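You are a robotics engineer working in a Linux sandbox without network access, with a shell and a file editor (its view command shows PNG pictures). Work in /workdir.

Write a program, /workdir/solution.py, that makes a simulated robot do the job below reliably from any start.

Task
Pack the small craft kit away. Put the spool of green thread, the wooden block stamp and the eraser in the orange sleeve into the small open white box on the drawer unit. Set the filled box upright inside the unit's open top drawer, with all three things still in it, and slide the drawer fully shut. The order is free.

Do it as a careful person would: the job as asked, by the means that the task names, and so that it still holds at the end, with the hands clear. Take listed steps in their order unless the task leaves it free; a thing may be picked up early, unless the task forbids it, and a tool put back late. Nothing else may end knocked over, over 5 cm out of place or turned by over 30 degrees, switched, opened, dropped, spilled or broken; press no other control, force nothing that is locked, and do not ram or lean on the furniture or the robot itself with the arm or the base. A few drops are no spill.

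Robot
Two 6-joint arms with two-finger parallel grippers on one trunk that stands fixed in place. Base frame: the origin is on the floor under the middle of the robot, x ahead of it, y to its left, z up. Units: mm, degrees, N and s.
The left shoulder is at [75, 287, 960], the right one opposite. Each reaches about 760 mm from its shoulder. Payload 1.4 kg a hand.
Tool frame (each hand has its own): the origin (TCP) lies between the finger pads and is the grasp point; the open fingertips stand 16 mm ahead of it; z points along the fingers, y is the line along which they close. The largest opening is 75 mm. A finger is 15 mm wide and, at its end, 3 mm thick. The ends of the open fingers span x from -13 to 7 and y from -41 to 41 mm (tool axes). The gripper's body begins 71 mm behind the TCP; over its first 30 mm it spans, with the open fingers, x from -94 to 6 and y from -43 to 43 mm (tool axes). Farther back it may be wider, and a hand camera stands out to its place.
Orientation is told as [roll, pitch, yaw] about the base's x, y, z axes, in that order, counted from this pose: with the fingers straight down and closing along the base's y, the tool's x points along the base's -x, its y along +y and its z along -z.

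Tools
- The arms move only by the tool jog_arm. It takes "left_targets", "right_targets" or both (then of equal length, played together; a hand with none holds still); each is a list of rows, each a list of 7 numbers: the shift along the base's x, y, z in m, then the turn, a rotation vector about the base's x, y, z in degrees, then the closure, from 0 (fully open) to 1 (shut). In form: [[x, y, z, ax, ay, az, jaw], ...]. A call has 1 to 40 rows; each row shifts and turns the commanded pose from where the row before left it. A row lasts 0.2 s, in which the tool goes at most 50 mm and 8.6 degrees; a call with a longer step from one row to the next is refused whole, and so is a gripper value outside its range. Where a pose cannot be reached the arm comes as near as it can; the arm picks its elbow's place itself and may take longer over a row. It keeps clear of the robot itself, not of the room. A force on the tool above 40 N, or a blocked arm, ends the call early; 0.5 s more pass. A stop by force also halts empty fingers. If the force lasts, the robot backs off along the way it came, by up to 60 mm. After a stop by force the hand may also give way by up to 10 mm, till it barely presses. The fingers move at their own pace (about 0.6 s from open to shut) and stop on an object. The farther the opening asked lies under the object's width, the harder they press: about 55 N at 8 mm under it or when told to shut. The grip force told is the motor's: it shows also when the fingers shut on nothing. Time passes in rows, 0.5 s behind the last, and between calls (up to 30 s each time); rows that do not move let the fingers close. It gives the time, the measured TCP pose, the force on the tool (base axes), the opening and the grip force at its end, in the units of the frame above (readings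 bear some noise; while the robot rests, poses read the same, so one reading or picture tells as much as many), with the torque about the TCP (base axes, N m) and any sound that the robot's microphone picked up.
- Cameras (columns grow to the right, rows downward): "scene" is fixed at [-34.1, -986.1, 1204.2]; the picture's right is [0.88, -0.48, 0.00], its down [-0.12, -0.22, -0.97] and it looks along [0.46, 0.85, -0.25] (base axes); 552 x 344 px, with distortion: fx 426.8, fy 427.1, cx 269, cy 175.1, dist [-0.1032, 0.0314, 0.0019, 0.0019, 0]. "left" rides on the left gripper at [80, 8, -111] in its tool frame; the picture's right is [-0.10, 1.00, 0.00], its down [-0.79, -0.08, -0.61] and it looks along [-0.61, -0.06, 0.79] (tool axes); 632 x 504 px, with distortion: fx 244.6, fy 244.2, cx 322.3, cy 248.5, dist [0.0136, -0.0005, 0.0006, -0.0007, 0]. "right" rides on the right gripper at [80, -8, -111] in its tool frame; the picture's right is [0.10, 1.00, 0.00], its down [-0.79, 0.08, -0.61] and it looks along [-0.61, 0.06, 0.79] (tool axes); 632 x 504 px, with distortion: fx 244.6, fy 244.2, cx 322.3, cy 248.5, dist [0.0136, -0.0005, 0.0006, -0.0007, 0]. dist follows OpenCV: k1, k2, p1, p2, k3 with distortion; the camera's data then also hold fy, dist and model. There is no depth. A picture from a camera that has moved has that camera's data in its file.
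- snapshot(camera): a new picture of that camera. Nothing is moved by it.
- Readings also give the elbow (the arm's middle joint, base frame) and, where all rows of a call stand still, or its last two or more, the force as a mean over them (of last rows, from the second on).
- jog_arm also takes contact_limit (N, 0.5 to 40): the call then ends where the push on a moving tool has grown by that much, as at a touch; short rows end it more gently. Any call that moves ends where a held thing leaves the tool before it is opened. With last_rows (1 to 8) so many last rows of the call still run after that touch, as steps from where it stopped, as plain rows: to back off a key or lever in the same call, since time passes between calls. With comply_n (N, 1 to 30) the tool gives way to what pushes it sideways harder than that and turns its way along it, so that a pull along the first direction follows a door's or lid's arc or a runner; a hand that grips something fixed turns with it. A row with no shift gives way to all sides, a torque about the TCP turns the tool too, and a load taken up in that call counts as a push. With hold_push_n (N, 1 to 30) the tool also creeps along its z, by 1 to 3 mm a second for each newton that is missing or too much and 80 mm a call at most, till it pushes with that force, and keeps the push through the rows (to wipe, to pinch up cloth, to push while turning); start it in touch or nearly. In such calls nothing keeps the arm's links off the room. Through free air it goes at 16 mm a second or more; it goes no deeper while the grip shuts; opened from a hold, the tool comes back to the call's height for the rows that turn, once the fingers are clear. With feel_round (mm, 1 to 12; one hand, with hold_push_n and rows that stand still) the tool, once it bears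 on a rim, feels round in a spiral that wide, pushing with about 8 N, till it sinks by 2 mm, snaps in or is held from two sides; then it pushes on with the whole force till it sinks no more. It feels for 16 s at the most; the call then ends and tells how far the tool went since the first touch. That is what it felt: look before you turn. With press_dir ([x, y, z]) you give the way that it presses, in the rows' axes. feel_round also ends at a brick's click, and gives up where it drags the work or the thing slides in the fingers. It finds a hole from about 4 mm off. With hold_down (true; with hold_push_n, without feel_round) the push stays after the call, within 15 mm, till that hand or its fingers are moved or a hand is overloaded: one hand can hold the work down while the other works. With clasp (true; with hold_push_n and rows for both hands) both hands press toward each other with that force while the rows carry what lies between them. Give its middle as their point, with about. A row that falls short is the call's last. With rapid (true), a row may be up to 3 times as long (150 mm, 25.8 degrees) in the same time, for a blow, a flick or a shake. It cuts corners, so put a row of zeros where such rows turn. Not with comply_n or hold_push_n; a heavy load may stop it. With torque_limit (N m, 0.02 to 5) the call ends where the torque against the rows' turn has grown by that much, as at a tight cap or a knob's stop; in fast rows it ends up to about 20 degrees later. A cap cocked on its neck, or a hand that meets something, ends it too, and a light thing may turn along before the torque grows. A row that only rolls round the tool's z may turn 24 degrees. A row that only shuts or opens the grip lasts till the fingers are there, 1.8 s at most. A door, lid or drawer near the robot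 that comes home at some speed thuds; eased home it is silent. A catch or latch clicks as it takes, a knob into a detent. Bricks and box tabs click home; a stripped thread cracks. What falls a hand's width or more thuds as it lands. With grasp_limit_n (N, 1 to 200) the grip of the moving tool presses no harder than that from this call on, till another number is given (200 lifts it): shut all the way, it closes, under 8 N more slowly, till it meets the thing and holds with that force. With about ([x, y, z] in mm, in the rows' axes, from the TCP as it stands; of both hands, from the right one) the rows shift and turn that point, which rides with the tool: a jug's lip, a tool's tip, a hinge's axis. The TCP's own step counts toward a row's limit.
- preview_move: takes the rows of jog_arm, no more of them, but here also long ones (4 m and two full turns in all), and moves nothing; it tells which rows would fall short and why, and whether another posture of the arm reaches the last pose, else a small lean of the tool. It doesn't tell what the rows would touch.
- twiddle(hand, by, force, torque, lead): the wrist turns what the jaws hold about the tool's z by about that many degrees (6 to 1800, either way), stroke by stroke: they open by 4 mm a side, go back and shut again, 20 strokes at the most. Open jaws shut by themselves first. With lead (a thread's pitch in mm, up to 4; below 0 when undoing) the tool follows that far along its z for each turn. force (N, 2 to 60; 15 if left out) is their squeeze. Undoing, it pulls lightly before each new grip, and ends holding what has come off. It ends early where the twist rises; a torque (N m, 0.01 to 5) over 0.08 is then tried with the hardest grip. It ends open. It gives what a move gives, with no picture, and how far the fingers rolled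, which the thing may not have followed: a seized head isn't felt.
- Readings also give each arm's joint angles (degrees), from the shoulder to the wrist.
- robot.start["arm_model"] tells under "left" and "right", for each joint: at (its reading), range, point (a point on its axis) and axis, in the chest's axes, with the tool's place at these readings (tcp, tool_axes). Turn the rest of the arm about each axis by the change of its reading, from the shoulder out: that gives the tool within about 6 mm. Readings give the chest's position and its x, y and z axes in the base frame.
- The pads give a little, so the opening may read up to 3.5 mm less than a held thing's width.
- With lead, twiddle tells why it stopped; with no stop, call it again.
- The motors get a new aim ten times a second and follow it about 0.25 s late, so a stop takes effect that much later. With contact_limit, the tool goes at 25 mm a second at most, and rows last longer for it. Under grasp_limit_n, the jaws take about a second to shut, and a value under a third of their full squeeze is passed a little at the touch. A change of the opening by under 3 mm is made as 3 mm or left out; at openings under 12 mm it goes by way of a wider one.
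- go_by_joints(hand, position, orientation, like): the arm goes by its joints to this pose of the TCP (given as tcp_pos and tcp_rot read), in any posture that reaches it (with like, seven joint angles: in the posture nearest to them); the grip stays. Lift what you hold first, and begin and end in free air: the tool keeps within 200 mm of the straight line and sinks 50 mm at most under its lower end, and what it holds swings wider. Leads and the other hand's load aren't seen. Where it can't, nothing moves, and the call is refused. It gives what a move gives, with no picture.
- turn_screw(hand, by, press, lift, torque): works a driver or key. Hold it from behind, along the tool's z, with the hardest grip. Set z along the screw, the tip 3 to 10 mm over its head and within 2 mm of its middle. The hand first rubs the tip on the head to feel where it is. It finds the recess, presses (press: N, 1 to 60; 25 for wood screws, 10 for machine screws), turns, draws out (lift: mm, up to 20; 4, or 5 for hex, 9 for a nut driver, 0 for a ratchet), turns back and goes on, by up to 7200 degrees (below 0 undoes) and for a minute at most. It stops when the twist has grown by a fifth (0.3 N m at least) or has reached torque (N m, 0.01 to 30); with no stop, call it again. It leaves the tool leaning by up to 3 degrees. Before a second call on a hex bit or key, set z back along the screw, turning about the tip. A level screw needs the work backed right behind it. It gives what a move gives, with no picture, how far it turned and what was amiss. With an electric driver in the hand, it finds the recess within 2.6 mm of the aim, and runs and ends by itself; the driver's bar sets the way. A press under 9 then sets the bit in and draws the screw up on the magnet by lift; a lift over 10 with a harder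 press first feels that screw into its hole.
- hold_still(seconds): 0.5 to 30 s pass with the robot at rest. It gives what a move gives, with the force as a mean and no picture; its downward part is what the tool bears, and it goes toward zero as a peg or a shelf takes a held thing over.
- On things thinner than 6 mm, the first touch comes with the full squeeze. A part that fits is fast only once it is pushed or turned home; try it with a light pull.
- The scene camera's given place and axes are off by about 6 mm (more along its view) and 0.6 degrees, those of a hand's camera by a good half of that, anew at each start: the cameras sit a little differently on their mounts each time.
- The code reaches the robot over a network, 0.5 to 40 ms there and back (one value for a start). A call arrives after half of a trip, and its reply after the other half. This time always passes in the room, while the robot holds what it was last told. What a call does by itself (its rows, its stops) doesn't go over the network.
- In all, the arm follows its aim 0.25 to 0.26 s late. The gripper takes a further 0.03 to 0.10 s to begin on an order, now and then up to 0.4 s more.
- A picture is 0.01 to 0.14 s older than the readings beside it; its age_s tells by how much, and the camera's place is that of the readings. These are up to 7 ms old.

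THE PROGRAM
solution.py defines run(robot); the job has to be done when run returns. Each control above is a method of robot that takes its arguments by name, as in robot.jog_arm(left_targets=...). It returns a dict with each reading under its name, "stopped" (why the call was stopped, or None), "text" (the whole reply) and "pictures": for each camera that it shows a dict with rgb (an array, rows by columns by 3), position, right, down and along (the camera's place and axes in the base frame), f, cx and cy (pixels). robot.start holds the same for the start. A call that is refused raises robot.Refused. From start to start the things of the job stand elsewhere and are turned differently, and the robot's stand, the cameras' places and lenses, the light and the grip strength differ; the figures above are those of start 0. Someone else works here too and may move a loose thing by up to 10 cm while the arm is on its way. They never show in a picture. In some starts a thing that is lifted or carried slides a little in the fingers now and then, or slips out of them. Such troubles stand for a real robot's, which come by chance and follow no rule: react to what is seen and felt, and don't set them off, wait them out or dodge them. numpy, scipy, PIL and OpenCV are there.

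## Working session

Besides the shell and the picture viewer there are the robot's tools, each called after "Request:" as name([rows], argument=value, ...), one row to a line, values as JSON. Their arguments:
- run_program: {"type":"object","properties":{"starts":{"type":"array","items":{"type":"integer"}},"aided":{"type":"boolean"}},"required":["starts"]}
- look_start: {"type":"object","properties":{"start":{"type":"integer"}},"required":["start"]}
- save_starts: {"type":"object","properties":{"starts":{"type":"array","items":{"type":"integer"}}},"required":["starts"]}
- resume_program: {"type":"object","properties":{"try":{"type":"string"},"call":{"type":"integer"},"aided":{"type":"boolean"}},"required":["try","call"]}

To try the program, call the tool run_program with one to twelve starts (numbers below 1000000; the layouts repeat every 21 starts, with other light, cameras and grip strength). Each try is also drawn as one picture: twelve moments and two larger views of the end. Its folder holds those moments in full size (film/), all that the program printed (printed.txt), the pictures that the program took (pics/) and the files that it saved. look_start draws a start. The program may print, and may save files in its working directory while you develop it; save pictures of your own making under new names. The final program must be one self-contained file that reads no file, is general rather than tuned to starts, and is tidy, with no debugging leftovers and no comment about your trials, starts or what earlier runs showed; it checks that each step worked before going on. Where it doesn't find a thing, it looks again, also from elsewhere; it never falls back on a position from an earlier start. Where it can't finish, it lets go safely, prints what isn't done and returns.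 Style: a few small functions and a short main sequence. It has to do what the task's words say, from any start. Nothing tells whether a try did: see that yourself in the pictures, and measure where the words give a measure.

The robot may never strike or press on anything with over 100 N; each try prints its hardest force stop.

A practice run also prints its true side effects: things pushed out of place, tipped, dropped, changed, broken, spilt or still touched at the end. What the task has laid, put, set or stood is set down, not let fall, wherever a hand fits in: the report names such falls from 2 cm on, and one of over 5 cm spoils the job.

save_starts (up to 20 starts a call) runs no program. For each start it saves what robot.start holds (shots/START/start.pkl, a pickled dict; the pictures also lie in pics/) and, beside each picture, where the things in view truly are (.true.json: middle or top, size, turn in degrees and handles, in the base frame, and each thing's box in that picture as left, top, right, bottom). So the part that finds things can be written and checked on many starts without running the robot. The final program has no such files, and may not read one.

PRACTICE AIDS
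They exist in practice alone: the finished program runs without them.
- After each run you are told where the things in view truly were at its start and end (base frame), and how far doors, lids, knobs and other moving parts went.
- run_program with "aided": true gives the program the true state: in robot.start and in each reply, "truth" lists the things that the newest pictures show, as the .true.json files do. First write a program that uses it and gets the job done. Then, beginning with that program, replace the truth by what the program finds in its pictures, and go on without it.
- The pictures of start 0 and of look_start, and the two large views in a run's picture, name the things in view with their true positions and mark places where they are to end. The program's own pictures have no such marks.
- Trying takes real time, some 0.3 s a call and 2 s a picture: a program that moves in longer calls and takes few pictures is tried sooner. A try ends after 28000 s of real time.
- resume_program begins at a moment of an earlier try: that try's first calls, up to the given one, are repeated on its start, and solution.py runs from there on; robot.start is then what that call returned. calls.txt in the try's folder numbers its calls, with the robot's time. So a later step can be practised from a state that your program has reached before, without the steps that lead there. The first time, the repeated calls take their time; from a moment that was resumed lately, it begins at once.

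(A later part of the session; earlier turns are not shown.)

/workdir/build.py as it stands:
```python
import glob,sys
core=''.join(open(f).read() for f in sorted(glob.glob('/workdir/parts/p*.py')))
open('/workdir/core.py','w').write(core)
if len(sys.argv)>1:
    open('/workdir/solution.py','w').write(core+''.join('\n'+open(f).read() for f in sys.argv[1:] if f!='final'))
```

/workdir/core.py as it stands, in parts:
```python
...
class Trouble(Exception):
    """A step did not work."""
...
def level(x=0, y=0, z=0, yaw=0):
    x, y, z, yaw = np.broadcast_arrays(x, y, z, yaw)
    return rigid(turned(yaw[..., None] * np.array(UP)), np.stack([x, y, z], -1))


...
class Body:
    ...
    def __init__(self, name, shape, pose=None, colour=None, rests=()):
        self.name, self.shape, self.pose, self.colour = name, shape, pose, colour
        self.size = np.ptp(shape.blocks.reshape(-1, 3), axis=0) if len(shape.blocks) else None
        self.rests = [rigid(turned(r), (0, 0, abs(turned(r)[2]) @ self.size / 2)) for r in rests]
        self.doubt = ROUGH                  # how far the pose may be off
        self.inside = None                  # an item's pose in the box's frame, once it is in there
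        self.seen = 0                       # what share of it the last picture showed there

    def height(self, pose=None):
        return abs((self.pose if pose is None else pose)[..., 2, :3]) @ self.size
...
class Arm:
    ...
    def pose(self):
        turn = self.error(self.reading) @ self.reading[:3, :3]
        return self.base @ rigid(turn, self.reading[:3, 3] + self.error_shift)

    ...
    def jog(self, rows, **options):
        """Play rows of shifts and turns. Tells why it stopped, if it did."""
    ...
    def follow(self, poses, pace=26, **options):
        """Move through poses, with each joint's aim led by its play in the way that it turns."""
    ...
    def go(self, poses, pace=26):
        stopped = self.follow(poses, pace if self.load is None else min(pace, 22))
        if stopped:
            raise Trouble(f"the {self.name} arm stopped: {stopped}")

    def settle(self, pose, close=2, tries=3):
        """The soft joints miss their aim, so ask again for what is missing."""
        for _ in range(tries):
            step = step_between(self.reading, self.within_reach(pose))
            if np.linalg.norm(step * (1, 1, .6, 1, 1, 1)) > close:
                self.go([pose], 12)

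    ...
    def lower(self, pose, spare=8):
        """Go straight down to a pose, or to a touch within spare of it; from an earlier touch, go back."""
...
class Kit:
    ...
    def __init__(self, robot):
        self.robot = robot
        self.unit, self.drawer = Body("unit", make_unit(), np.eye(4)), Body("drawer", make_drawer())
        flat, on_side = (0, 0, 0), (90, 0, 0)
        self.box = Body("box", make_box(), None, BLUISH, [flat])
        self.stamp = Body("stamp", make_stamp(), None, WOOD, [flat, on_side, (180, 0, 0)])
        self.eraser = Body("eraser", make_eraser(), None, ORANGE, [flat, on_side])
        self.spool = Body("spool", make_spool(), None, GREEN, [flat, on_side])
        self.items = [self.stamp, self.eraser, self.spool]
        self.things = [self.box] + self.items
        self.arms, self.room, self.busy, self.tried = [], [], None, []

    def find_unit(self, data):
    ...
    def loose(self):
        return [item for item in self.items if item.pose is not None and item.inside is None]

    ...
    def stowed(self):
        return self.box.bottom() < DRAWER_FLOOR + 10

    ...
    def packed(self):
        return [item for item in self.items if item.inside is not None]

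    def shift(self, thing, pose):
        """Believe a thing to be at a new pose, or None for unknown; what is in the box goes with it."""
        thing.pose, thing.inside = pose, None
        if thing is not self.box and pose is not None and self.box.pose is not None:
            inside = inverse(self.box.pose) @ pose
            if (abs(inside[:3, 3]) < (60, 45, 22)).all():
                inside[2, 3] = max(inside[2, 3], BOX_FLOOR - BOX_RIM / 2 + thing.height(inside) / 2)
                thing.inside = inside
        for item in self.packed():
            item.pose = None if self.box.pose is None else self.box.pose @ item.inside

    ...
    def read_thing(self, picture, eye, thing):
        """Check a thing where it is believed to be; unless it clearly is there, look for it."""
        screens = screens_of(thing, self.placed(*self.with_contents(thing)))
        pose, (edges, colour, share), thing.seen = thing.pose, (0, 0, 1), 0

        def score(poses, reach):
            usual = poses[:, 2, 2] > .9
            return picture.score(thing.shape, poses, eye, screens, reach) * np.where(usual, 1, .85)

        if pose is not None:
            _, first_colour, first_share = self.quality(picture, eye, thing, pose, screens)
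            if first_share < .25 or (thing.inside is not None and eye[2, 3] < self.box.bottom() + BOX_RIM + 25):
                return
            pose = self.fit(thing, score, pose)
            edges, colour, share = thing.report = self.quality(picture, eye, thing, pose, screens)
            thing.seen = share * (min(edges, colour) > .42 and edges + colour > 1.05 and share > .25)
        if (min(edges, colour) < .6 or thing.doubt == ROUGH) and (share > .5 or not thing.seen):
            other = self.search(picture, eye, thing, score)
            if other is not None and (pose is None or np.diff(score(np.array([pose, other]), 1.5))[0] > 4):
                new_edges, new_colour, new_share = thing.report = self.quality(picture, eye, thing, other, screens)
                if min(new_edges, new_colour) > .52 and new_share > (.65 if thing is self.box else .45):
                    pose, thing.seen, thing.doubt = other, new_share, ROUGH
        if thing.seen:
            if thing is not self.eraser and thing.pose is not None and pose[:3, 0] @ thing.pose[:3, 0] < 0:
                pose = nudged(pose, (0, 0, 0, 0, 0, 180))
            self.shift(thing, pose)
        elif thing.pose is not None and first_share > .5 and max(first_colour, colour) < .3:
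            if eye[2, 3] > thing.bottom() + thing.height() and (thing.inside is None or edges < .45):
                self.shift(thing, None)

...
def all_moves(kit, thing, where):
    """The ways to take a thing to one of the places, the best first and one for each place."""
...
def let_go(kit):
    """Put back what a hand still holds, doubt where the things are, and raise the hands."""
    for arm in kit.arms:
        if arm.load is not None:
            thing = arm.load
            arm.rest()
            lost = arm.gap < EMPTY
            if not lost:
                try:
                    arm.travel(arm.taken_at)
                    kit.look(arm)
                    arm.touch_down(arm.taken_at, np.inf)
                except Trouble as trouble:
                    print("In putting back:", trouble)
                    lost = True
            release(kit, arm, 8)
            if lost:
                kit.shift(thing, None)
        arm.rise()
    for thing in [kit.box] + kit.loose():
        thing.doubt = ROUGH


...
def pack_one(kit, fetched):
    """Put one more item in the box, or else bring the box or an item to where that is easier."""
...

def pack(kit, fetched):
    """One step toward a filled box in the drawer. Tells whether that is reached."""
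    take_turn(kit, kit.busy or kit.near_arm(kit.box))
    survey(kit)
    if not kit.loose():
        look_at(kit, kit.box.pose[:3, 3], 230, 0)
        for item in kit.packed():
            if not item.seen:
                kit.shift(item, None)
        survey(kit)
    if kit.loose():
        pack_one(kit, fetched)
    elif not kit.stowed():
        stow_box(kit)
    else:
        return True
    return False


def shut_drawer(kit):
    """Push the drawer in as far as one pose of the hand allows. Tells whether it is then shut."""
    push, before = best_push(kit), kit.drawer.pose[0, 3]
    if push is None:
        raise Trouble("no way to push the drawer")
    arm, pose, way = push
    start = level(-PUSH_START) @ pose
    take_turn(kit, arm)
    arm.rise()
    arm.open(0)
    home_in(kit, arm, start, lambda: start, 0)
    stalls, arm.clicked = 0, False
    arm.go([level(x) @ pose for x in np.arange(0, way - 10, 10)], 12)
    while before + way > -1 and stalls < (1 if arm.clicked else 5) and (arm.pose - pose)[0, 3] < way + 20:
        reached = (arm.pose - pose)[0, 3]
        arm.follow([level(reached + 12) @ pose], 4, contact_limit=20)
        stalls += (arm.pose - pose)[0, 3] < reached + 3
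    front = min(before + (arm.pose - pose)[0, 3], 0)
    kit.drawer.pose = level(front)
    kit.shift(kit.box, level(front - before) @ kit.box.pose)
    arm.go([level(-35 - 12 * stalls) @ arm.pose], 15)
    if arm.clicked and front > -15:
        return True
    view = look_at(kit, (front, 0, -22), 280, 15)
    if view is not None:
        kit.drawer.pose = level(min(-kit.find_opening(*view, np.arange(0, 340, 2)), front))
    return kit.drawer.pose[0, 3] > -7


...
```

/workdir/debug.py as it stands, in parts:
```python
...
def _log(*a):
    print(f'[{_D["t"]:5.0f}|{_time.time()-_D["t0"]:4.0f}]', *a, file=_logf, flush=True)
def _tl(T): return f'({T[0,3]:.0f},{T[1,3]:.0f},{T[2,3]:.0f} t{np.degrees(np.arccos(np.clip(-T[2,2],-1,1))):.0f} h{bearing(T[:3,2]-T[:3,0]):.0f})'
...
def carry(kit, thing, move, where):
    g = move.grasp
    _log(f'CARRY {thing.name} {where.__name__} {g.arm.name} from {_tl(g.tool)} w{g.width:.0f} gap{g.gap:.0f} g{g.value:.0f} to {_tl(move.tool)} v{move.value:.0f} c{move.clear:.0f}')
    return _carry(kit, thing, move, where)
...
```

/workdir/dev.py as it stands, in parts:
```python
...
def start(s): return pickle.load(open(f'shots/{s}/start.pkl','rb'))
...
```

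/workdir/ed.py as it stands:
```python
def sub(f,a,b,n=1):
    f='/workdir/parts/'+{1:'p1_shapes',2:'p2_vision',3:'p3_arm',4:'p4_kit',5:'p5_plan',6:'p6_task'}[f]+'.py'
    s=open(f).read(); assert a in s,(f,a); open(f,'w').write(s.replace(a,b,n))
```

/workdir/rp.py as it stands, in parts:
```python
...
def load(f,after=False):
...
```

```bash
cd /workdir && grep -l 'left the tool' runs/*/log.txt; grep -n 'CARRY box in_drawer' -A28 runs/024_start181/log.txt | cut -c1-230 | sed 's/  */ /g'
```

```text
runs/024_start168/log.txt
runs/024_start170/log.txt
runs/024_start174/log.txt
runs/024_start176/log.txt
runs/024_start177/log.txt
runs/024_start178/log.txt
runs/024_start181/log.txt
runs/024_start183/log.txt
runs/024_start186/log.txt
248:[ 343| 433] CARRY box in_drawer right from (47,-3,34 t30 h-30) w3 gap31 g-0 to (-87,10,-97 t30 h90) v-0 c12
249-[ 346| 434] #248 jog r n3 d[0. 0. 0.] r0 -> [551.7 -63.9 951.1] F[-3. -1.6 -2. ] gap 31.5 
250-[ 349| 436] #249 jog r n14 d[ 28.3 -15.8 -99.3] r54 -> [581. -80.8 859.5] F[-10.8 -7. -1.4] gap 31.5 
251-[ 350| 438] LOOK 41 r (52,-4,76 t31 h-30) corr[ 2.3 -2.2 -1.1 0.5 -1.1 -0.2] box+[8 7 9](71,35,22 y150)e(-0,1,0 y-0) sta+[8 9 8](68,59,17 y60)e(2,2,-0 y1) era+[7 9 10](65,54,36 y177)e(2,1,-1 y0) spo+[7 8 9](104,20,24 y104)e(
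252-[ 352| 439] #252 jog r n1 d[-12.4 -0.4 12.1] r1 -> [567.3 -85.1 854.7] F[-1.8 -1.8 -2.2] gap 31.5 
253-[ 352| 439] #253 jog r n1 d[ 6.4 2.1 10.8] r2 -> [573.8 -80.4 872.4] F[11.2 7.1 0.8] gap 31.5 
254-[ 353| 440] #254 jog r n2 d[ -3.7 -4.1 -44.8] r3 -> [572.4 -83. 839. ] F[-10.7 -6.5 -0.7] gap 31.5 
255-[ 353| 440] lower to (42,-5,59 t30 h-30) left [-1.1 0.9 4.2 -0.1 -0. 0.2]
256-[ 354| 440] #255 jog r n2 d[ -2.1 2.3 -20.4] r1 -> [571.4 -80.8 820.1] F[1.9 1.6 1.7] gap 31.5 
257-[ 354| 440] lower to (42,-5,34 t30 h-30) left [-0.1 -1.3 -1.9 0.1 -0.1 -0.2]
258-[ 355| 442] LOOK 42 r (44,-5,36 t30 h-30) corr[ 1. -0.8 -0.1 -0.1 -0.2 -0.3] box+[8 7 8](73,35,22 y151)e(2,1,0 y1) sta+[8 8 4](70,59,17 y60)e(4,2,-0 y1) era+[6 9 9](67,54,36 y177)e(4,1,-1 y0) spo+[6 7 4](107,19,24 y105)e(4,0
259-[ 357| 443] #258 jog r n1 d[ 3. -1.9 -2.3] r2 -> [571.9 -81.4 814.8] F[-8.7 -4.1 0.3] gap 31.5 
260-[ 358| 443] #259 jog r n1 d[1.5 0. 5.4] r0 -> [573.4 -82. 818.2] F[-4.6 -2.4 0.3] gap 31.5 
261-[ 359| 444] #260 jog r n3 d[0. 0. 0.] r0 -> [573.7 -81.8 818.5] F[-5.5 -2.1 -0.2] gap 2.4 
262-[ 361| 445] #261 jog r n5 d[-1.8 -0.9 95.1] r1 -> [566.4 -85.9 896.7] F[11.6 6.7 -0.5] gap 2.4 
263-[ 368| 450] #262 jog r n31 d[-130.6 20.9 -19.8] r119 -> [444.7 -66.7 892.9] F[3.4 0.1 0.1] gap 2.4 
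264-[ 369| 451] #263 jog r n1 d[0.5 1. 8.1] r4 -> [439.9 -66.2 887.5] F[ 7.4 2.7 -1.9] gap 2.4 
265-[ 370| 454] LOOK 43 r (-92,12,105 t28 h91) corr[-4.2 2. 1.8 -1.4 1.5 -0.3] box+[8 7 6](-142,18,96 y90)e(-0,5,2 y-0) sta+(-162,4,90 y178)e(-3,6,0 y-1) era+(-155,3,110 y116)e(-2,5,1 y-1) spo+(-144,56,97 y43)e(-0,7,-0 y0) dr
266-[ 372| 455] #266 jog r n1 d[ 4.7 -4.3 -6.1] r2 -> [444.1 -67.3 892.8] F[-4.4 -1.1 -2.1] gap 2.4 
267-[ 376| 458] #267 jog r n18 d[ 0.5 -4.5 -172.1] r1 -> [446.3 -70. 724.7] F[-0.5 0.1 1.1] gap 2.4 
268-[ 376| 458] lower to (-86,9,-59 t28 h91) left [-0.5 0.9 -1.8 0.2 0.1 0.2]
269-[ 377| 458] #268 jog r n2 d[ 0.2 6.4 -24.5] r1 -> [443.8 -68.7 697.6] F[-4.3 -3.2 1.1] gap 2.4 
270-[ 377| 458] lower to (-86,9,-84 t28 h91) left [ 2. -0.4 0.3 0.3 0. -0.2]
271-[ 378| 461] LOOK 44 r (-87,11,-83 t28 h91) corr[ 1.2 1. 1. -0. -0.4 0.1] box+[8 7 6](-137,16,-94 y90)e(-0,6,1 y-1) sta+(-156,1,-99 y179)e(-1,7,0 y-1) era+(-150,1,-79 y116)e(-2,7,1 y-2) spo+(-139,54,-93 y44)e(-0,9,0 y0) 
272-[ 380| 462] #271 jog r n1 d[ 2.7 -5.3 -12.4] r1 -> [447.8 -70.2 686.4] F[-7.1 -2. 1.9] gap 2.4 
273-[ 380| 462] lower to (-86,9,-95 t28 h91) left [-3. 0.2 -0.7 -0.1 0.6 0.1]
274-[ 382| 463] #272 jog r n3 d[0. 0. 0.] r0 -> [447.5 -69.3 686.8] F[ 2.1 0.8 -0.6] gap 30.4 
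275-[ 384| 464] #273 jog r n10 d[ 0.1 2.2 193.4] r1 -> [447.2 -69.2 869.4] F[-3.8 -2.2 -1.9] gap 30.4 
276-[ 386| 466] LOOK 45 r (-85,11,88 t28 h91) corr[-1.5 0.9 -0.3 -0.2 0.3 0.1] box+[9 8 6](-132,15,-109 y91)e(2,4,0 y1) sta+[7 7 8](-152,-1,-114 y179)e(-1,4,-0 y0) era+[8 9 9](-145,-2,-95 y118)e(-0,3,-1 y-0) spo+[8 9 10](-136,
```

```bash
cd /workdir && ls runs | wc -l; grep -H 'afresh\|Stopped\|Not done' runs/0[01]*/printed.txt runs/02[0-3]*/printed.txt | cut -c6-250; grep -h 'stopped in\|stopped' runs/0[01]*/log.txt | grep -v 'force on the tool' | cut -c1-330 | head
```

```text
65
008_start0/printed.txt:Starting afresh: the stamp lies elsewhere now
008_start0/printed.txt:Starting afresh: the stamp lies elsewhere now
008_start0/printed.txt:Starting afresh: the eraser is not where it was
008_start0/printed.txt:Starting afresh: the eraser is not where it was
008_start0/printed.txt:Starting afresh: the eraser is not where it was
008_start0/printed.txt:Starting afresh: the eraser is not where it was
008_start0/printed.txt:Starting afresh: the eraser is not where it was
008_start0/printed.txt:Starting afresh: the eraser is not where it was
008_start0/printed.txt:Starting afresh: the eraser is not where it was
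008_start0/printed.txt:Starting afresh: the eraser is not where it was
008_start0/printed.txt:Starting afresh: the eraser is not where it was
008_start0/printed.txt:Starting afresh: the eraser is not where it was
008_start0/printed.txt:Starting afresh: the eraser is not where it was
008_start0/printed.txt:Starting afresh: the eraser is not where it was
008_start0/printed.txt:Starting afresh: the eraser is not where it was
008_start0/printed.txt:Starting afresh: the eraser is not where it was
008_start0/printed.txt:Starting afresh: the eraser is not where it was
008_start0/printed.txt:Starting afresh: the eraser is not where it was
008_start0/printed.txt:Starting afresh: the eraser is not where it was
009_start0/printed.txt:Starting afresh: the box is not where it was
009_start0/printed.txt:Starting afresh: the box is not where it was
009_start0/printed.txt:Starting afresh: no room for the spool
009_start0/printed.txt:Starting afresh: the spool lies elsewhere now
009_start0/printed.txt:Starting afresh: the box lies elsewhere now
009_start0/printed.txt:Starting afresh: lost sight of the box or its place
009_start0/printed.txt:Starting afresh: no room for the eraser
009_start0/printed.txt:Starting afresh: no room for the eraser
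009_start0/printed.txt:Starting afresh: no room for the eraser
009_start0/printed.txt:Starting afresh: no room for the eraser
009_start14/printed.txt:Starting afresh: the eraser lies elsewhere now
009_start14/printed.txt:Starting afresh: no room for the eraser
009_start14/printed.txt:Starting afresh: no room for the eraser
009_start14/printed.txt:Starting afresh: no room for the eraser
009_start14/printed.txt:Starting afresh: no room for the eraser
009_start14/printed.txt:Starting afresh: no room for the eraser
009_start14/printed.txt:Starting afresh: lost sight of the box or its place
009_start14/printed.txt:Starting afresh: the box is not where it was
009_start14/printed.txt:Starting afresh: the box is not where it was
009_start14/printed.txt:Starting afresh: the box is not where it was
009_start14/printed.txt:Starting afresh: lost sight of the box or its place
009_start14/printed.txt:Starting afresh: the box is not where it was
009_start14/printed.txt:Starting afresh: the box is not where it was
010_start14/printed.txt:Starting afresh: the eraser lies elsewhere now
010_start14/printed.txt:Starting afresh: something is in the left hand's way
010_start14/printed.txt:Starting afresh: no way to pack the eraser
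010_start14/printed.txt:Starting afresh: no way to pack the eraser
010_start14/printed.txt:Starting afresh: no way to pack the eraser
010_start14/printed.txt:Starting afresh: no way to pack the eraser
010_start14/printed.txt:Starting afresh: no way to pack the eraser
010_start14/printed.txt:Starting afresh: no way to pack the eraser
010_start14/printed.txt:Starting afresh: no way to pack the eraser
010_start14/printed.txt:Starting afresh: no way to pack the eraser
010_start14/printed.txt:Starting afresh: no way to pack the eraser
013_start11/printed.txt:Starting afresh: the box lies elsewhere now
014_start106/printed.txt:Starting afresh: something is in the left hand's way
014_start119/printed.txt:Starting afresh: the spool lies elsewhere now
014_start119/printed.txt:Stopped: too many attempts
014_start119/printed.txt:Not done: the drawer is not shut
014_start122/printed.txt:Starting afresh: something is in the left hand's way
014_start122/printed.txt:Starting afresh: the fingers missed the eraser
014_start122/printed.txt:Starting afresh: the fingers missed the eraser
014_start122/printed.txt:Starting afresh: the fingers missed the eraser
014_start122/printed.txt:Starting afresh: the fingers missed the eraser
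014_start122/printed.txt:Starting afresh: the fingers missed the eraser
014_start122/printed.txt:Starting afresh: no way to push the drawer
014_start122/printed.txt:Starting afresh: no way to push the drawer
014_start122/printed.txt:Starting afresh: no way to push the drawer
014_start122/printed.txt:Starting afresh: no way to push the drawer
014_start122/printed.txt:Starting afresh: no way to push the drawer
014_start122/printed.txt:Stopped: too many attempts
014_start122/printed.txt:Not done: the drawer is not shut
015_start132/printed.txt:Starting afresh: something is in the left hand's way
015_start135/printed.txt:Starting afresh: the eraser lies elsewhere now
015_start136/printed.txt:Not done: the spool was not seen in the box
015_start139/printed.txt:Starting afresh: the eraser is not where it was
015_start143/printed.txt:Starting afresh: the stamp lies elsewhere now
015_start143/printed.txt:Starting afresh: the fingers missed the stamp
015_start143/printed.txt:Starting afresh: the stamp is not where it was
015_start143/printed.txt:Not done: the stamp was not seen in the box; the spool was not seen in the box
015_start145/printed.txt:Starting afresh: the eraser lies elsewhere now
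015_start146/printed.txt:Starting afresh: the box is not where it was
019_start154/printed.txt:Starting afresh: the eraser lies elsewhere now
019_start158/printed.txt:Starting afresh: no room for the eraser
019_start158/printed.txt:Starting afresh: no room for the eraser
019_start159/printed.txt:Starting afresh: the spool is not where it was
019_start163/printed.txt:Not done: the spool was not seen in the box
019_start164/printed.txt:Starting afresh: the box is not where it was
```

```bash
cd /workdir && grep -l 'left the tool' -r runs --include=calls.txt --include=*.txt | head -20; for r in 16 17 18 20 21 22 23; do python sm.py $r | cut -c1-400; done; grep -h 'held thing' runs/02[0-3]*/calls.txt runs/01*/calls.txt | head -5; head -5 runs/024_start181/calls.txt; tail -3 runs/024_start183/calls.txt
```

```text
runs/024_start183/log.txt
runs/024_start183/printed.txt
runs/024_start186/log.txt
runs/024_start186/printed.txt
runs/024_start176/log.txt
runs/024_start176/printed.txt
runs/024_start174/log.txt
runs/024_start174/printed.txt
runs/023_start163/printed.txt
runs/024_start181/log.txt
runs/024_start181/printed.txt
runs/024_start177/log.txt
runs/024_start177/printed.txt
runs/024_start168/log.txt
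runs/024_start168/printed.txt
runs/024_start178/log.txt
runs/024_start178/printed.txt
runs/024_start170/log.txt
runs/024_start170/printed.txt
1 5.9 s jog_arm
2 10.9 s jog_arm
3 11.9 s hold_still
4 12.0 s snapshot
5 18.1 s jog_arm
166 277.8 s jog_arm
167 279.6 s jog_arm
168 283.3 s jog_armTraceback (most recent call last):
  File "/workdir/sm.py", line 28, in <module>
    for d in sorted(glob.glob(f'runs/{int(sys.argv[1]):03d}_start'+(sys.argv[2] if len(sys.argv)>2 else '*'))): print(d[5:],summary(d))
                                                                                                                            ~~~~~~~^^^
  File "/workdir/sm.py", line 4, in summary
    for l in open(d+'/log.txt'):
             ~~~~^^^^^^^^^^^^^^
FileNotFoundError: [Errno 2] No such file or directory: 'runs/016_start141/log.txt'
Traceback (most recent call last):
  File "/workdir/sm.py", line 28, in <module>
    for d in sorted(glob.glob(f'runs/{int(sys.argv[1]):03d}_start'+(sys.argv[2] if len(sys.argv)>2 else '*'))): print(d[5:],summary(d))
                                                                                                                            ~~~~~~~^^^
  File "/workdir/sm.py", line 4, in summary
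    for l in open(d+'/log.txt'):
             ~~~~^^^^^^^^^^^^^^
FileNotFoundError: [Errno 2] No such file or directory: 'runs/017_start141/log.txt'
Traceback (most recent call last):
  File "/workdir/sm.py", line 28, in <module>
    for d in sorted(glob.glob(f'runs/{int(sys.argv[1]):03d}_start'+(sys.argv[2] if len(sys.argv)>2 else '*'))): print(d[5:],summary(d))
                                                                                                                            ~~~~~~~^^^
  File "/workdir/sm.py", line 4, in summary
    for l in open(d+'/log.txt'):
             ~~~~^^^^^^^^^^^^^^
FileNotFoundError: [Errno 2] No such file or directory: 'runs/018_start141/log.txt'
Traceback (most recent call last):
  File "/workdir/sm.py", line 28, in <module>
    for d in sorted(glob.glob(f'runs/{int(sys.argv[1]):03d}_start'+(sys.argv[2] if len(sys.argv)>2 else '*'))): print(d[5:],summary(d))
                                                                                                                            ~~~~~~~^^^
  File "/workdir/sm.py", line 4, in summary
    for l in open(d+'/log.txt'):
             ~~~~^^^^^^^^^^^^^^
FileNotFoundError: [Errno 2] No such file or directory: 'runs/020_start163/log.txt'
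Traceback (most recent call last):
  File "/workdir/sm.py", line 28, in <module>
    for d in sorted(glob.glob(f'runs/{int(sys.argv[1]):03d}_start'+(sys.argv[2] if len(sys.argv)>2 else '*'))): print(d[5:],summary(d))
                                                                                                                            ~~~~~~~^^^
  File "/workdir/sm.py", line 4, in summary
    for l in open(d+'/log.txt'):
             ~~~~^^^^^^^^^^^^^^
FileNotFoundError: [Errno 2] No such file or directory: 'runs/021_start163/log.txt'
Traceback (most recent call last):
  File "/workdir/sm.py", line 28, in <module>
    for d in sorted(glob.glob(f'runs/{int(sys.argv[1]):03d}_start'+(sys.argv[2] if len(sys.argv)>2 else '*'))): print(d[5:],summary(d))
                                                                                                                            ~~~~~~~^^^
  File "/workdir/sm.py", line 4, in summary
    for l in open(d+'/log.txt'):
             ~~~~^^^^^^^^^^^^^^
FileNotFoundError: [Errno 2] No such file or directory: 'runs/022_start163/log.txt'
Traceback (most recent call last):
  File "/workdir/sm.py", line 28, in <module>
    for d in sorted(glob.glob(f'runs/{int(sys.argv[1]):03d}_start'+(sys.argv[2] if len(sys.argv)>2 else '*'))): print(d[5:],summary(d))
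                                                                                                                            ~~~~~~~^^^
  File "/workdir/sm.py", line 4, in summary
    for l in open(d+'/log.txt'):
             ~~~~^^^^^^^^^^^^^^
FileNotFoundError: [Errno 2] No such file or directory: 'runs/023_start163/log.txt'
```

```bash
cd /workdir && python sm.py 24 176; grep -n 'INJECT' -B2 -A22 runs/024_start176/log.txt | cut -c1-330 | sed 's/  */ /g'
```

```text
024_start176 
  1|sta>box r t40 w32 g-1 c6 
  6|spo>box r t55 w28 g-1 c9 <8|INJECT spool (202,-24,116 t56 h14)> <8|Starting afresh: the right arm stopped: the held thing left the tool> 
  10|era>box r t50 w22 g-1 c10 
  16|box>wer r t40 w3 g-1 c14 <18|INJECT box (145,-56,45 t36 h16)> <18|Starting afresh: the right arm stopped: the held thing left the tool> !#103 stopped in row 3 (right hand): the held thing left the tool; <18|In putting back: the right arm stopped: stopped in row 3 (right hand): the held thing left the tool; the commanded pose is now the measured one> L19:stae(53,8,-0 y1),erae(39,12,-1 y1),spoe(-14,-7,12 y0) L20:stae(22,7,-0 y3),erae(34,12,-1 y2),spoe(-13,-8,12 y0) L21:stae(23,7,-0 y1),erae(34,11,-1 y1),spoe(-11,-9,12 y0) 
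  21|box>wer l t50 w3 g-1 c19 L22:stae(26,8,-0 y2) L23:stae(-11,-8,-0 y-0) <23|Starting afresh: something is in the left hand's way> L24:stae(-13,-4,-0 y1) L25:stae(-13,-5,-0 y1),erae(34,14,-1 y-0) L26:stae(-14,-4,-0 y0) L27:era? L28:era? L29:era? L30:era? L31:era? L32:era? L33:era? L34:era? 
  34|box>wer r t45 w3 g-2 c24 L35:erae(27,5,-1 y1) L40:erae(3,-2,11 y0) L41:erae(-1,-1,11 y3) L42:erae(2,-3,11 y3) !#235 heard: click <46|The kit is packed away.> [ 367| 421] 
46-[ 67| 102] #45 jog r n5 d[ 2.6 0.4 99.8] r1 -> [ 728.5 -183.2 876.4] F[-3.8 -0.9 -3.2] gap 25.8 
47-[ 69| 105] #46 jog r n8 d[-45.6 130.7 -7. ] r8 -> [686.1 -52.3 890.9] F[-9.9 -4.1 -0.7] gap 25.8 
48:[ 69| 105] PRINT INJECT spool (202,-24,116 t56 h14)
49-[ 70| 106] #47 jog r n3 d[0. 0. 0.] r0 -> [686.4 -51.4 891.5] F[-8.3 -3.8 -1.1] gap 37.8 
50-[ 71| 107] #48 jog r n3 d[0. 0. 0.] r0 -> [686.3 -51.4 891.5] F[-5.3 -2.6 -0.4] gap 0.0 
51-[ 71| 107] PRINT Starting afresh: the right arm stopped: the held thing left the tool
52-[ 74| 109] #50 jog r n3 d[0. 0. 0.] r0 -> [686.1 -51.1 891.5] F[-7.9 -3.3 0.1] gap 15.9 
53-[ 75| 110] #51 jog r n3 d[0. 0. 0.] r0 -> [686.4 -51.1 891.7] F[-6.6 -3.5 -1.2] gap 74.7 
54-[ 77| 112] #52 jog r n8 d[-102.2 -0.2 37.9] r20 -> [585.6 -52.5 918.5] F[11.1 5. 0.3] gap 74.7 
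55-[ 78| 124] LOOK 9 r (103,-22,142 t40 h26) corr[ 1.5 2.4 -1.2 0. -0.1 -0.1] box+[7 6 9](155,2,22 y15)e(-1,-1,0 y-2) sta+[9 9 7](134,-1,17 y15)e(3,1,-0 y0) era+[8 10 10](70,162,6 y48)e(-1,0,-0 y0) spo+[7 9 8](191,33,24 y167)e(1,1,-0 y0) dr-239
56-[ 82| 127] #55 jog r n2 d[ 24.5 22. -14.2] r5 -> [607.8 -32. 918.5] F[-10. -5.2 0.3] gap 74.7 
57-[ 83| 132] LOOK 10 r (125,-3,143 t45 h27) corr[ 0. -0.8 1. -0.1 -0. -0. ] box+[9 8 7](157,3,22 y17)e(1,0,0 y0) sta+[9 9 7](133,-2,17 y16)e(2,-0,-0 y1) era+[8 10 10](70,163,6 y49)e(-1,1,-0 y1) spo+[7 9 9](192,32,25 y167)e(2,0,-0 y0) dr-239
58-[ 83| 132] CARRY eraser in_box right from (66,158,15 t50 h49) w22 gap50 g-1 to (132,-3,45 t50 h16) v-2 c10
59-[ 87| 135] #58 jog r n3 d[0. 0. 0.] r0 -> [607.4 -32. 917.6] F[-2.8 -0.6 1.7] gap 49.5 
60-[ 90| 137] #59 jog r n10 d[-57.6 161.2 -63.7] r22 -> [549. 128.1 847.3] F[-8.6 -6.6 1. ] gap 49.5 
61-[ 91| 142] LOOK 11 r (65,159,71 t49 h48) corr[-0.7 2. -1.9 0.1 -0.1 0.2] box+[8 7 3](158,4,22 y17)e(2,1,0 y0) sta-(134,-2,17 y16)e(3,0,-0 y1) era+[7 9 10](71,163,6 y48)e(-0,1,-0 y0) spo-(193,33,25 y167)e(3,1,-0 y0) dr-239
62-[ 93| 144] #62 jog r n4 d[ 3.5 -6.6 -34.6] r1 -> [554.1 128.5 821.9] F[0.6 0.2 2. ] gap 49.5 
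63-[ 94| 144] #63 jog r n1 d[-8.8 1.6 -7.1] r2 -> [548.1 128.5 814.3] F[-8.5 -6.9 2.1] gap 49.5 
64-[ 94| 144] lower to (67,158,40 t50 h48) left [ 2.6 -1. 2.1 0.2 -0.3 -0.5]
65-[ 95| 145] #64 jog r n1 d[10. -1.8 11.8] r2 -> [551.9 126.6 815.9] F[-7.2 -5.1 -0.2] gap 49.5 
66-[ 96| 145] #65 jog r n2 d[ -7.5 3.3 -32.6] r1 -> [550.8 128.6 793.8] F[-7.6 -6.6 2.4] gap 49.5 
67-[ 96| 145] lower to (67,158,15 t50 h48) left [-0.1 -1.1 -2.4 -0.2 0.1 0. ]
68-[ 97| 147] LOOK 12 r (66,159,15 t50 h48) corr[-1.2 -0. -1.6 -0.1 -0.1 0.3] box-(158,4,22 y17)e(2,1,0 y0) sta-(134,-2,17 y16)e(3,0,-0 y1) era+[6 5 10](71,162,6 y48)e(0,-0,-0 y0) spo-(193,33,25 y167)e(3,1,-0 y0) dr-239
69-[ 98| 149] #68 jog r n1 d[ 4.5 -5.1 0.8] r1 -> [551.8 127. 792.4] F[-10.9 -8.9 2.6] gap 49.5 
70-[ 100| 150] #69 jog r n3 d[0. 0. 0.] r0 -> [552.3 127.3 793. ] F[-2.4 -1.1 2.2] gap 21.0 
--
98-[ 134| 194] #98 jog r n3 d[0. 0. 0.] r0 -> [635.9 -83.5 808.6] F[ 4.1 1.3 -1.4] gap 2.4 
99-[ 135| 196] #99 jog r n2 d[ 1.3 1.7 36. ] r0 -> [627.4 -86.5 822. ] F[-2. -1. -5.1] gap 2.4 
100:[ 135| 196] PRINT INJECT box (145,-56,45 t36 h16)
101-[ 136| 196] #100 jog r n3 d[0. 0. 0.] r0 -> [633.3 -85.3 833.4] F[ 5.6 1.9 -1.9] gap 14.4 
102-[ 137| 198] #101 jog r n3 d[0. 0. 0.] r0 -> [633.5 -85.4 833.5] F[3.1 1.8 0.5] gap 1.8 
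103-[ 137| 198] PRINT Starting afresh: the right arm stopped: the held thing left the tool
104-[ 140| 200] #103 jog r n3 d[ 0. 1.3 58.8] r0 -> [639. -83.4 906.1] F[-1.5 -0.1 -0.9] gap 0.0 stopped in row 3 (right hand): the held thing left the tool; the commanded pose is now the measured one
105-[ 140| 200] PRINT In putting back: the right arm stopped: stopped in row 3 (right hand): the held thing left the tool; the commanded pose is now the measured one
106-[ 141| 201] #104 jog r n3 d[0. 0. 0.] r0 -> [639. -83.5 906.2] F[-0.9 -0.3 -0.3] gap 15.9 
107-[ 143| 202] #105 jog r n3 d[0. 0. 0.] r0 -> [639.1 -83.7 906.2] F[-0.7 -0.2 0.2] gap 74.7 
108-[ 145| 203] #106 jog r n8 d[-138.8 -1. 53.2] r12 -> [501.3 -85.4 954.6] F[9.4 3.6 0.8] gap 74.7 
109-[ 146| 213] LOOK 19 r (19,-55,179 t41 h26) corr[-0. -0.3 1.2 -0.1 -0.2 -0.8] box+[9 8 8](161,-26,22 y17)e(2,1,0 y-0) sta+[6 4 10](188,-24,17 y17)e(53,8,-0 y1) era+[6 7 10](172,12,9 y18)e(39,12,-1 y1) spo+[6 9 10](174,8,37 y71)e(-14,-7,12 y0) dr-239
110-[ 151| 216] #109 jog r n4 d[ 70.7 -7.6 -14.3] r8 -> [568.4 -88.8 950.3] F[ 0.1 0.3 -0.2] gap 74.7 
111-[ 152| 224] LOOK 20 r (87,-56,175 t34 h25) corr[ 0.4 2.5 -0.4 0.1 0.2 0.5] box+[8 7 8](159,-26,22 y17)e(-0,1,0 y-0) sta+[6 9 9](157,-25,17 y19)e(22,7,-0 y3) era+[5 9 5](167,12,9 y19)e(34,12,-1 y2) spo+[7 8 8](175,7,37 y71)e(-13,-8,12 y0) dr-239
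112-[ 156| 225] #112 jog r n2 d[ 14.8 4.6 -17.4] r1 -> [584.2 -84.4 929. ] F[-5.8 -3. -1.3] gap 74.7 
113-[ 157| 228] LOOK 21 r (103,-50,154 t35 h24) corr[ 0.4 0.4 0.1 -0.1 0.1 0. ] box+[8 7 8](160,-26,22 y17)e(1,1,0 y-0) sta+[6 8 10](158,-25,17 y17)e(23,7,-0 y1) era+[6 9 7](167,11,9 y18)e(34,11,-1 y1) spo+[6 9 9](177,6,37 y71)e(-11,-9,12 y0) dr-239
114-[ 157| 229] CARRY box in_drawer left from (97,-39,32 t50 h-73) w3 gap31 g-1 to (-163,-8,-99 t50 h-120) v-1 c19
115-[ 163| 233] #115 jog r n19 d[-298.2 -208. 91.9] r40 -> [ 290.9 -294.4 1019.2] F[5.1 1.3 2.8] gap 74.7 
116-[ 167| 235] #116 jog l n16 d[ 163.8 -260.2 -7.8] r39 -> [ 453.8 22.3 1009.6] F[ 1.9 -1. 2.2] gap 75.0 
117-[ 168| 242] LOOK 22 l (-30,49,234 t37 h-11) corr[-2.1 7.7 4.3 -1.2 -2. 3.8] box+[8 7 8](162,-28,22 y17)e(3,-1,0 y-0) sta+[6 8 7](161,-24,17 y18)e(26,8,-0 y2) era-(169,9,9 y18)e(36,9,-1 y1) spo+[8 9 6](190,16,24 y165)e(2,1,-0 y0) dr-239
118-[ 172| 245] #119 jog l n3 d[0. 0. 0.] r0 -> [ 453.8 22.4 1009.3] F[ 0.7 -0.2 1.7] gap 31.5 
119-[ 177| 248] #120 jog l n19 d[ 120. -82.8 -157.3] r63 -> [573.9 -63.1 854.2] F[-4.7 2. 1.2] gap 31.5 
120-[ 178| 252] LOOK 23 l (89,-37,76 t48 h-73) corr[-1.9 -0.7 -2.9 1. 2.6 -0.1] box+[9 8 8](162,-28,22 y17)e(3,-1,0 y0) sta+[7 8 7](124,-40,16 y16)e(-11,-8,-0 y-0) era-(169,9,9 y19)e(36,9,-1 y2) spo+[7 9 4](190,15,24 y164)e(2,0,-0 y0) dr-239
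121-[ 180| 254] #123 jog l n2 d[12.5 -7.4 12.7] r5 -> [583.6 -67.8 850. ] F[-3.2 1.9 -1.4] gap 31.5 
122-[ 181| 255] #124 jog l n1 d[ 1.5 4.6 -6.3] r1 -> [587. -67.2 860.4] F[-11.2 5.3 0.6] gap 31.5 
```

```bash
cd /workdir && cp -r parts /tmp/parts_r24 && cat ed.py && python - <<'EOF'
from ed import sub
sub(1, '''        self.seen = 0                       # what share of it the last picture showed there
''', '''        self.seen = 0                       # what share of it the last picture showed there
        self.facing = np.zeros(3)           # its x axis when last known, which tells its like ends apart
''')
sub(4, '''        thing.pose, thing.inside = pose, None
''', '''        thing.pose, thing.inside = pose, None
        thing.facing = thing.facing if pose is None else pose[:3, 0]
''')
sub(4, '''            if thing is not self.eraser and thing.pose is not None and pose[:3, 0] @ thing.pose[:3, 0] < 0:''',
'''            if thing is not self.eraser and pose[:3, 0] @ thing.facing < 0:''')
sub(4, '''        self.arms, self.room, self.busy, self.tried = [], [], None, []
''', '''        self.arms, self.room, self.busy = [], [], None
        self.tried, self.fallen = [], []    # the grasps made so far, and what slipped from the fingers
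''')
sub(6, '''            if lost:
                kit.shift(thing, None)
''', '''            if lost:
                kit.shift(thing, None)
                kit.fallen.append(thing)
''')
sub(6, '''def pack(kit, fetched):''', '''def lay_again(kit, thing):
    """Take up a thing that slipped from the fingers and fell into its place, and set it down properly."""
    where, landed = (in_drawer, kit.stowed()) if thing is kit.box else (in_box, thing in kit.packed())
    moves = all_moves(kit, thing, where) if landed else []
    if moves:
        carry(kit, thing, moves[0], where)


def pack(kit, fetched):''')
sub(6, '''    if kit.loose():
        pack_one(kit, fetched)
''', '''    if kit.fallen:
        lay_again(kit, kit.fallen.pop())
    elif kit.loose():
        pack_one(kit, fetched)
''')
sub(6, '''        arm.follow([level(reached + 12) @ pose], 4, contact_limit=20)''',
'''        arm.follow([level(reached + (5 if arm.clicked else 12)) @ pose], 4, contact_limit=20)''')
sub(6, '''    arm.go([level(-35 - 12 * stalls) @ arm.pose], 15)
''', '''    arm.settle(level(-35) @ arm.pose, 12)
''')
EOF
cat > inject2.py <<'EOF'

# ---- dev: let the load fall into its place once
_F = dict(n=0, done=False)
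_set_down = set_down
def set_down(kit, thing, move, where):
    _F['where'] = where
    if where is not nearer: _F['n'] += 1
    return _set_down(kit, thing, move, where)
_descend = descend
def descend(arm, pose):
    which = [1, 3, 4, 2][int(arm.robot.start['left_tcp_pos'][0] * 10) % 4]
    if arm.load is not None and _F['where'] is not nearer and _F['n'] == which and not _F['done']:
        _F['done'] = True
        if arm.load.name == 'box': arm.lower(level(z=45) @ pose)
        _log('PRINT INJECT', arm.load.name, _tl(arm.pose))
        jaw = arm.jaw; arm.jaw = float(max(1 - (arm.gap + 14) / 75, 0)); arm.jog(np.zeros((4, 6))); arm.jaw = jaw; arm.jog(np.zeros((3, 6)))
        raise Trouble('the held thing left the tool')
    return _descend(arm, pose)
EOF
python build.py debug.py inject2.py && python -c "import solution"; rm -f log.txt
```

```text
def sub(f,a,b,n=1):
    f='/workdir/parts/'+{1:'p1_shapes',2:'p2_vision',3:'p3_arm',4:'p4_kit',5:'p5_plan',6:'p6_task'}[f]+'.py'
    s=open(f).read(); assert a in s,(f,a); open(f,'w').write(s.replace(a,b,n))
```

Request:
run_program(starts=[189,191,194,197], aided=true)

```text
start 189: the program ran to its end; ended at 449 s after 312 calls; force stops 0; side effects: none; picture: runs/025_start189/film.png
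truly, at the start (base frame, mm): thread spool middle [699.0, -114.0, 801.0], turned -1.0 degrees; storage box middle [733.0, -1.0, 802.0], turned -165.0 degrees; wood block stamp middle [562.0, -57.0, 793.0], turned -13.0 degrees; eraser middle [708.0, 125.0, 786.0], turned -43.0 degrees; top craft drawer unit drawer inside top [491.0, -30.0, 649.0], turned -90.0 degrees; top craft drawer unit drawer middle [408.0, -30.0, 680.0], slid to 240.0 (shut 0.0, open 335.0); punch plunger middle [409.0, -380.0, 800.0], slid to -0.0 (shut 0.0, open 16.0); punch lever middle [441.0, -380.0, 808.0], turned to -9.0 degrees (shut -9.0, open 2.0); circle punch middle [441.0, -380.0, 784.0], turned -90.0 degrees; orange card strip middle [425.0, -590.0, 760.0], its own corners [[357.0, -619.0, 760.0], [497.0, -606.0, 760.0], [493.0, -562.0, 760.0], [353.0, -574.0, 760.0]], 100% lying open; press crank middle [599.0, -535.0, 863.0], turned to 0.0 degrees (shut 0.0, open 360.0); brown kraft card middle [435.0, -715.0, 760.0], its own corners [[358.0, -764.0, 760.0], [506.0, -771.0, 760.0], [512.0, -667.0, 760.0], [364.0, -659.0, 760.0]], 100% lying open
truly, at the end (base frame, mm): thread spool middle [641.0, 16.0, 667.0], turned 136.0 degrees; storage box middle [661.0, 0.0, 671.0], turned -62.0 degrees; wood block stamp middle [688.0, 0.0, 671.0], turned 119.0 degrees; top craft drawer unit drawer middle [648.0, -30.0, 680.0], slid to -0.0 (shut 0.0, open 335.0); punch plunger middle [409.0, -380.0, 800.0], slid to -0.0 (shut 0.0, open 16.0); punch lever middle [441.0, -380.0, 808.0], turned to -9.0 degrees (shut -9.0, open 2.0); circle punch middle [441.0, -380.0, 784.0], turned -90.0 degrees; orange card strip middle [425.0, -590.0, 760.0], its own corners [[357.0, -619.0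, 760.0], [497.0, -606.0, 760.0], [493.0, -562.0, 760.0], [353.0, -574.0, 760.0]], 100% lying open; press crank middle [599.0, -535.0, 863.0], turned to 0.0 degrees (shut 0.0, open 360.0)
truly, parts that move: top craft drawer unit drawer slides from 0 (shut) to 335 (open) mm: 240 at the start, -0 to 240 on the way, -0 at the end; punch plunger slides from 0 (shut) to 16 (open) mm: -0 at the start, -0 to -0 on the way, -0 at the end; punch lever turns from -9 (shut) to 2 (open) degrees: -9 at the start, -9 to -9 on the way, -9 at the end; press crank turns from 0 (shut) to 360 (open) degrees: 0 at the start, 0 to 0 on the way, 0 at the end; second craft drawer unit drawer slides from 0 (shut) to 335 (open) mm: 0 at the start, 0 to 0 on the way, 0 at the end; third craft drawer unit drawer slides from 0 (shut) to 335 (open) mm: 0 at the start, 0 to 0 on the way, 0 at the end; stapler arm turns from 0 (shut) to 9 (open) degrees: -0 at the start, -0 to -0 on the way, -0 at the end; press roller turns from 0 (shut) to 360 (open) degrees: 0 at the start, 0 to 0 on the way, 0 at the end
Starting afresh: the held thing left the tool
Starting afresh: the stamp or its place is gone
The kit is packed away.

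start 191: the program ran to its end; ended at 344 s after 208 calls; force stops 0; side effects: none; picture: runs/025_start191/film.png
truly, at the start (base frame, mm): thread spool middle [720.0, 467.0, 801.0], turned -62.0 degrees; storage box middle [528.0, 498.0, 802.0], turned 100.0 degrees; wood block stamp middle [557.0, 307.0, 793.0], turned 154.0 degrees; eraser middle [479.0, 617.0, 786.0], turned -158.0 degrees; top craft drawer unit drawer inside top [439.0, 326.0, 649.0], turned -45.0 degrees; top craft drawer unit drawer middle [381.0, 267.0, 680.0], slid to 240.0 (shut 0.0, open 335.0); punch plunger middle [629.0, 21.0, 800.0], slid to -0.0 (shut 0.0, open 16.0); punch lever middle [651.0, 43.0, 808.0], turned to -9.0 degrees (shut -9.0, open 2.0)
truly, at the end (base frame, mm): top craft drawer unit drawer middle [550.0, 437.0, 680.0], slid to -0.0 (shut 0.0, open 335.0); punch plunger middle [629.0, 21.0, 800.0], slid to -0.0 (shut 0.0, open 16.0); punch lever middle [651.0, 43.0, 808.0], turned to -9.0 degrees (shut -9.0, open 2.0)
truly, parts that move: top craft drawer unit drawer slides from 0 (shut) to 335 (open) mm: 240 at the start, -0 to 240 on the way, -0 at the end; punch plunger slides from 0 (shut) to 16 (open) mm: -0 at the start, -0 to -0 on the way, -0 at the end; punch lever turns from -9 (shut) to 2 (open) degrees: -9 at the start, -9 to -9 on the way, -9 at the end; second craft drawer unit drawer slides from 0 (shut) to 335 (open) mm: 0 at the start, 0 to 0 on the way, 0 at the end; stapler arm turns from 0 (shut) to 9 (open) degrees: -0 at the start, -0 to -0 on the way, -0 at the end; press roller turns from 0 (shut) to 360 (open) degrees: 0 at the start, 0 to 0 on the way, 0 at the end; press crank turns from 0 (shut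) to 360 (open) degrees: 0 at the start, 0 to 0 on the way, 0 at the end; third craft drawer unit drawer slides from 0 (shut) to 335 (open) mm: 0 at the start, 0 to 0 on the way, 0 at the end
Starting afresh: the held thing left the tool
The kit is packed away.

start 194: the program ran to its end; ended at 274 s after 193 calls; force stops 0; side effects: thread spool was dropped, not set down; thread spool was let fall 5 cm into its place; picture: runs/025_start194/film.png
truly, at the start (base frame, mm): thread spool middle [542.0, 338.0, 801.0], turned 122.0 degrees; storage box middle [629.0, 503.0, 802.0], turned -150.0 degrees; wood block stamp middle [643.0, 304.0, 793.0], turned 157.0 degrees; eraser middle [524.0, 575.0, 786.0], turned 41.0 degrees; top craft drawer unit drawer inside top [439.0, 326.0, 649.0], turned -45.0 degrees; top craft drawer unit drawer middle [381.0, 267.0, 680.0], slid to 240.0 (shut 0.0, open 335.0); punch plunger middle [629.0, 21.0, 800.0], slid to -0.0 (shut 0.0, open 16.0); punch lever middle [651.0, 43.0, 808.0], turned to -9.0 degrees (shut -9.0, open 2.0); circle punch middle [651.0, 43.0, 784.0], turned -45.0 degrees; orange card strip middle [788.0, -117.0, 760.0], its own corners [[761.0, -185.0, 760.0], [851.0, -78.0, 760.0], [816.0, -49.0, 760.0], [726.0, -156.0, 760.0]], 100% lying open
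truly, at the end (base frame, mm): storage box middle [573.0, 394.0, 671.0], turned 134.0 degrees; top craft drawer unit drawer inside top [609.0, 496.0, 649.0], turned -45.0 degrees; top craft drawer unit drawer middle [550.0, 437.0, 680.0], slid to -0.0 (shut 0.0, open 335.0); punch plunger middle [629.0, 21.0, 800.0], slid to -0.0 (shut 0.0, open 16.0); punch lever middle [651.0, 43.0, 808.0], turned to -9.0 degrees (shut -9.0, open 2.0); circle punch middle [651.0, 43.0, 784.0], turned -45.0 degrees; orange card strip middle [788.0, -117.0, 760.0], its own corners [[761.0, -185.0, 760.0], [851.0, -78.0, 760.0], [816.0, -49.0, 760.0], [726.0, -156.0, 760.0]], 100% lying open
truly, parts that move: top craft drawer unit drawer slides from 0 (shut) to 335 (open) mm: 240 at the start, 0 to 240 on the way, -0 at the end; punch plunger slides from 0 (shut) to 16 (open) mm: -0 at the start, -0 to -0 on the way, -0 at the end; punch lever turns from -9 (shut) to 2 (open) degrees: -9 at the start, -9 to -9 on the way, -9 at the end; second craft drawer unit drawer slides from 0 (shut) to 335 (open) mm: 0 at the start, 0 to 0 on the way, 0 at the end; press crank turns from 0 (shut) to 360 (open) degrees: 0 at the start, 0 to 0 on the way, 0 at the end; press roller turns from 0 (shut) to 360 (open) degrees: 0 at the start, 0 to 0 on the way, 0 at the end; stapler arm turns from 0 (shut) to 9 (open) degrees: -0 at the start, -0 to -0 on the way, -0 at the end; third craft drawer unit drawer slides from 0 (shut) to 335 (open) mm: 0 at the start, 0 to 0 on the way, 0 at the end
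Starting afresh: the left arm stopped: stopped in row 5 (left hand): the held thing left the tool; the commanded pose is now the measured one
Starting afresh: the held thing left the tool
The kit is packed away.

start 197: the program ran to its end; ended at 266 s after 177 calls; force stops 0; side effects: thanks stamp was dropped, not set down; wood block stamp was let fall 7 cm into its place; picture: runs/025_start197/film.png
truly, at the start (base frame, mm): thread spool middle [731.0, -181.0, 801.0], turned 126.0 degrees; storage box middle [637.0, -27.0, 802.0], turned -163.0 degrees; wood block stamp middle [500.0, -44.0, 793.0], turned 89.0 degrees; eraser middle [552.0, 132.0, 786.0], turned -132.0 degrees; top craft drawer unit drawer inside top [441.0, -30.0, 649.0], turned -90.0 degrees; top craft drawer unit drawer middle [358.0, -30.0, 680.0], slid to 240.0 (shut 0.0, open 335.0); punch plunger middle [359.0, -380.0, 800.0], slid to -0.0 (shut 0.0, open 16.0); punch lever middle [391.0, -380.0, 808.0], turned to -9.0 degrees (shut -9.0, open 2.0); circle punch middle [391.0, -380.0, 784.0], turned -90.0 degrees; orange card strip middle [375.0, -590.0, 760.0], its own corners [[307.0, -619.0, 760.0], [447.0, -606.0, 760.0], [443.0, -562.0, 760.0], [303.0, -574.0, 760.0]], 100% lying open; press crank middle [549.0, -535.0, 863.0], turned to 0.0 degrees (shut 0.0, open 360.0); brown kraft card middle [385.0, -715.0, 760.0], its own corners [[308.0, -764.0, 760.0], [456.0, -771.0, 760.0], [462.0, -667.0, 760.0], [314.0, -659.0, 760.0]], 100% lying open
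truly, at the end (base frame, mm): thread spool middle [652.0, 47.0, 674.0], turned -150.0 degrees; storage box middle [640.0, 17.0, 671.0], turned -90.0 degrees; eraser middle [643.0, 4.0, 686.0], turned -55.0 degrees; top craft drawer unit drawer middle [598.0, -30.0, 680.0], slid to -0.0 (shut 0.0, open 335.0); punch plunger middle [359.0, -380.0, 800.0], slid to -0.0 (shut 0.0, open 16.0); punch lever middle [391.0, -380.0, 808.0], turned to -9.0 degrees (shut -9.0, open 2.0); circle punch middle [391.0, -380.0, 784.0], turned -90.0 degrees; press crank middle [549.0, -535.0, 863.0], turned to 0.0 degrees (shut 0.0, open 360.0); orange card strip middle [375.0, -590.0, 760.0], its own corners [[307.0, -619.0, 760.0], [447.0, -606.0, 760.0], [443.0, -562.0, 760.0], [303.0, -574.0, 760.0]], 100% lying open
truly, parts that move: top craft drawer unit drawer slides from 0 (shut) to 335 (open) mm: 240 at the start, -0 to 240 on the way, -0 at the end; punch plunger slides from 0 (shut) to 16 (open) mm: -0 at the start, -0 to -0 on the way, -0 at the end; punch lever turns from -9 (shut) to 2 (open) degrees: -9 at the start, -9 to -9 on the way, -9 at the end; press crank turns from 0 (shut) to 360 (open) degrees: 0 at the start, 0 to 0 on the way, 0 at the end; stapler arm turns from 0 (shut) to 9 (open) degrees: -0 at the start, -0 to -0 on the way, -0 at the end; press roller turns from 0 (shut) to 360 (open) degrees: 0 at the start, 0 to 0 on the way, 0 at the end; third craft drawer unit drawer slides from 0 (shut) to 335 (open) mm: 0 at the start, 0 to 0 on the way, 0 at the end
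Starting afresh: the held thing left the tool
The kit is packed away.
```

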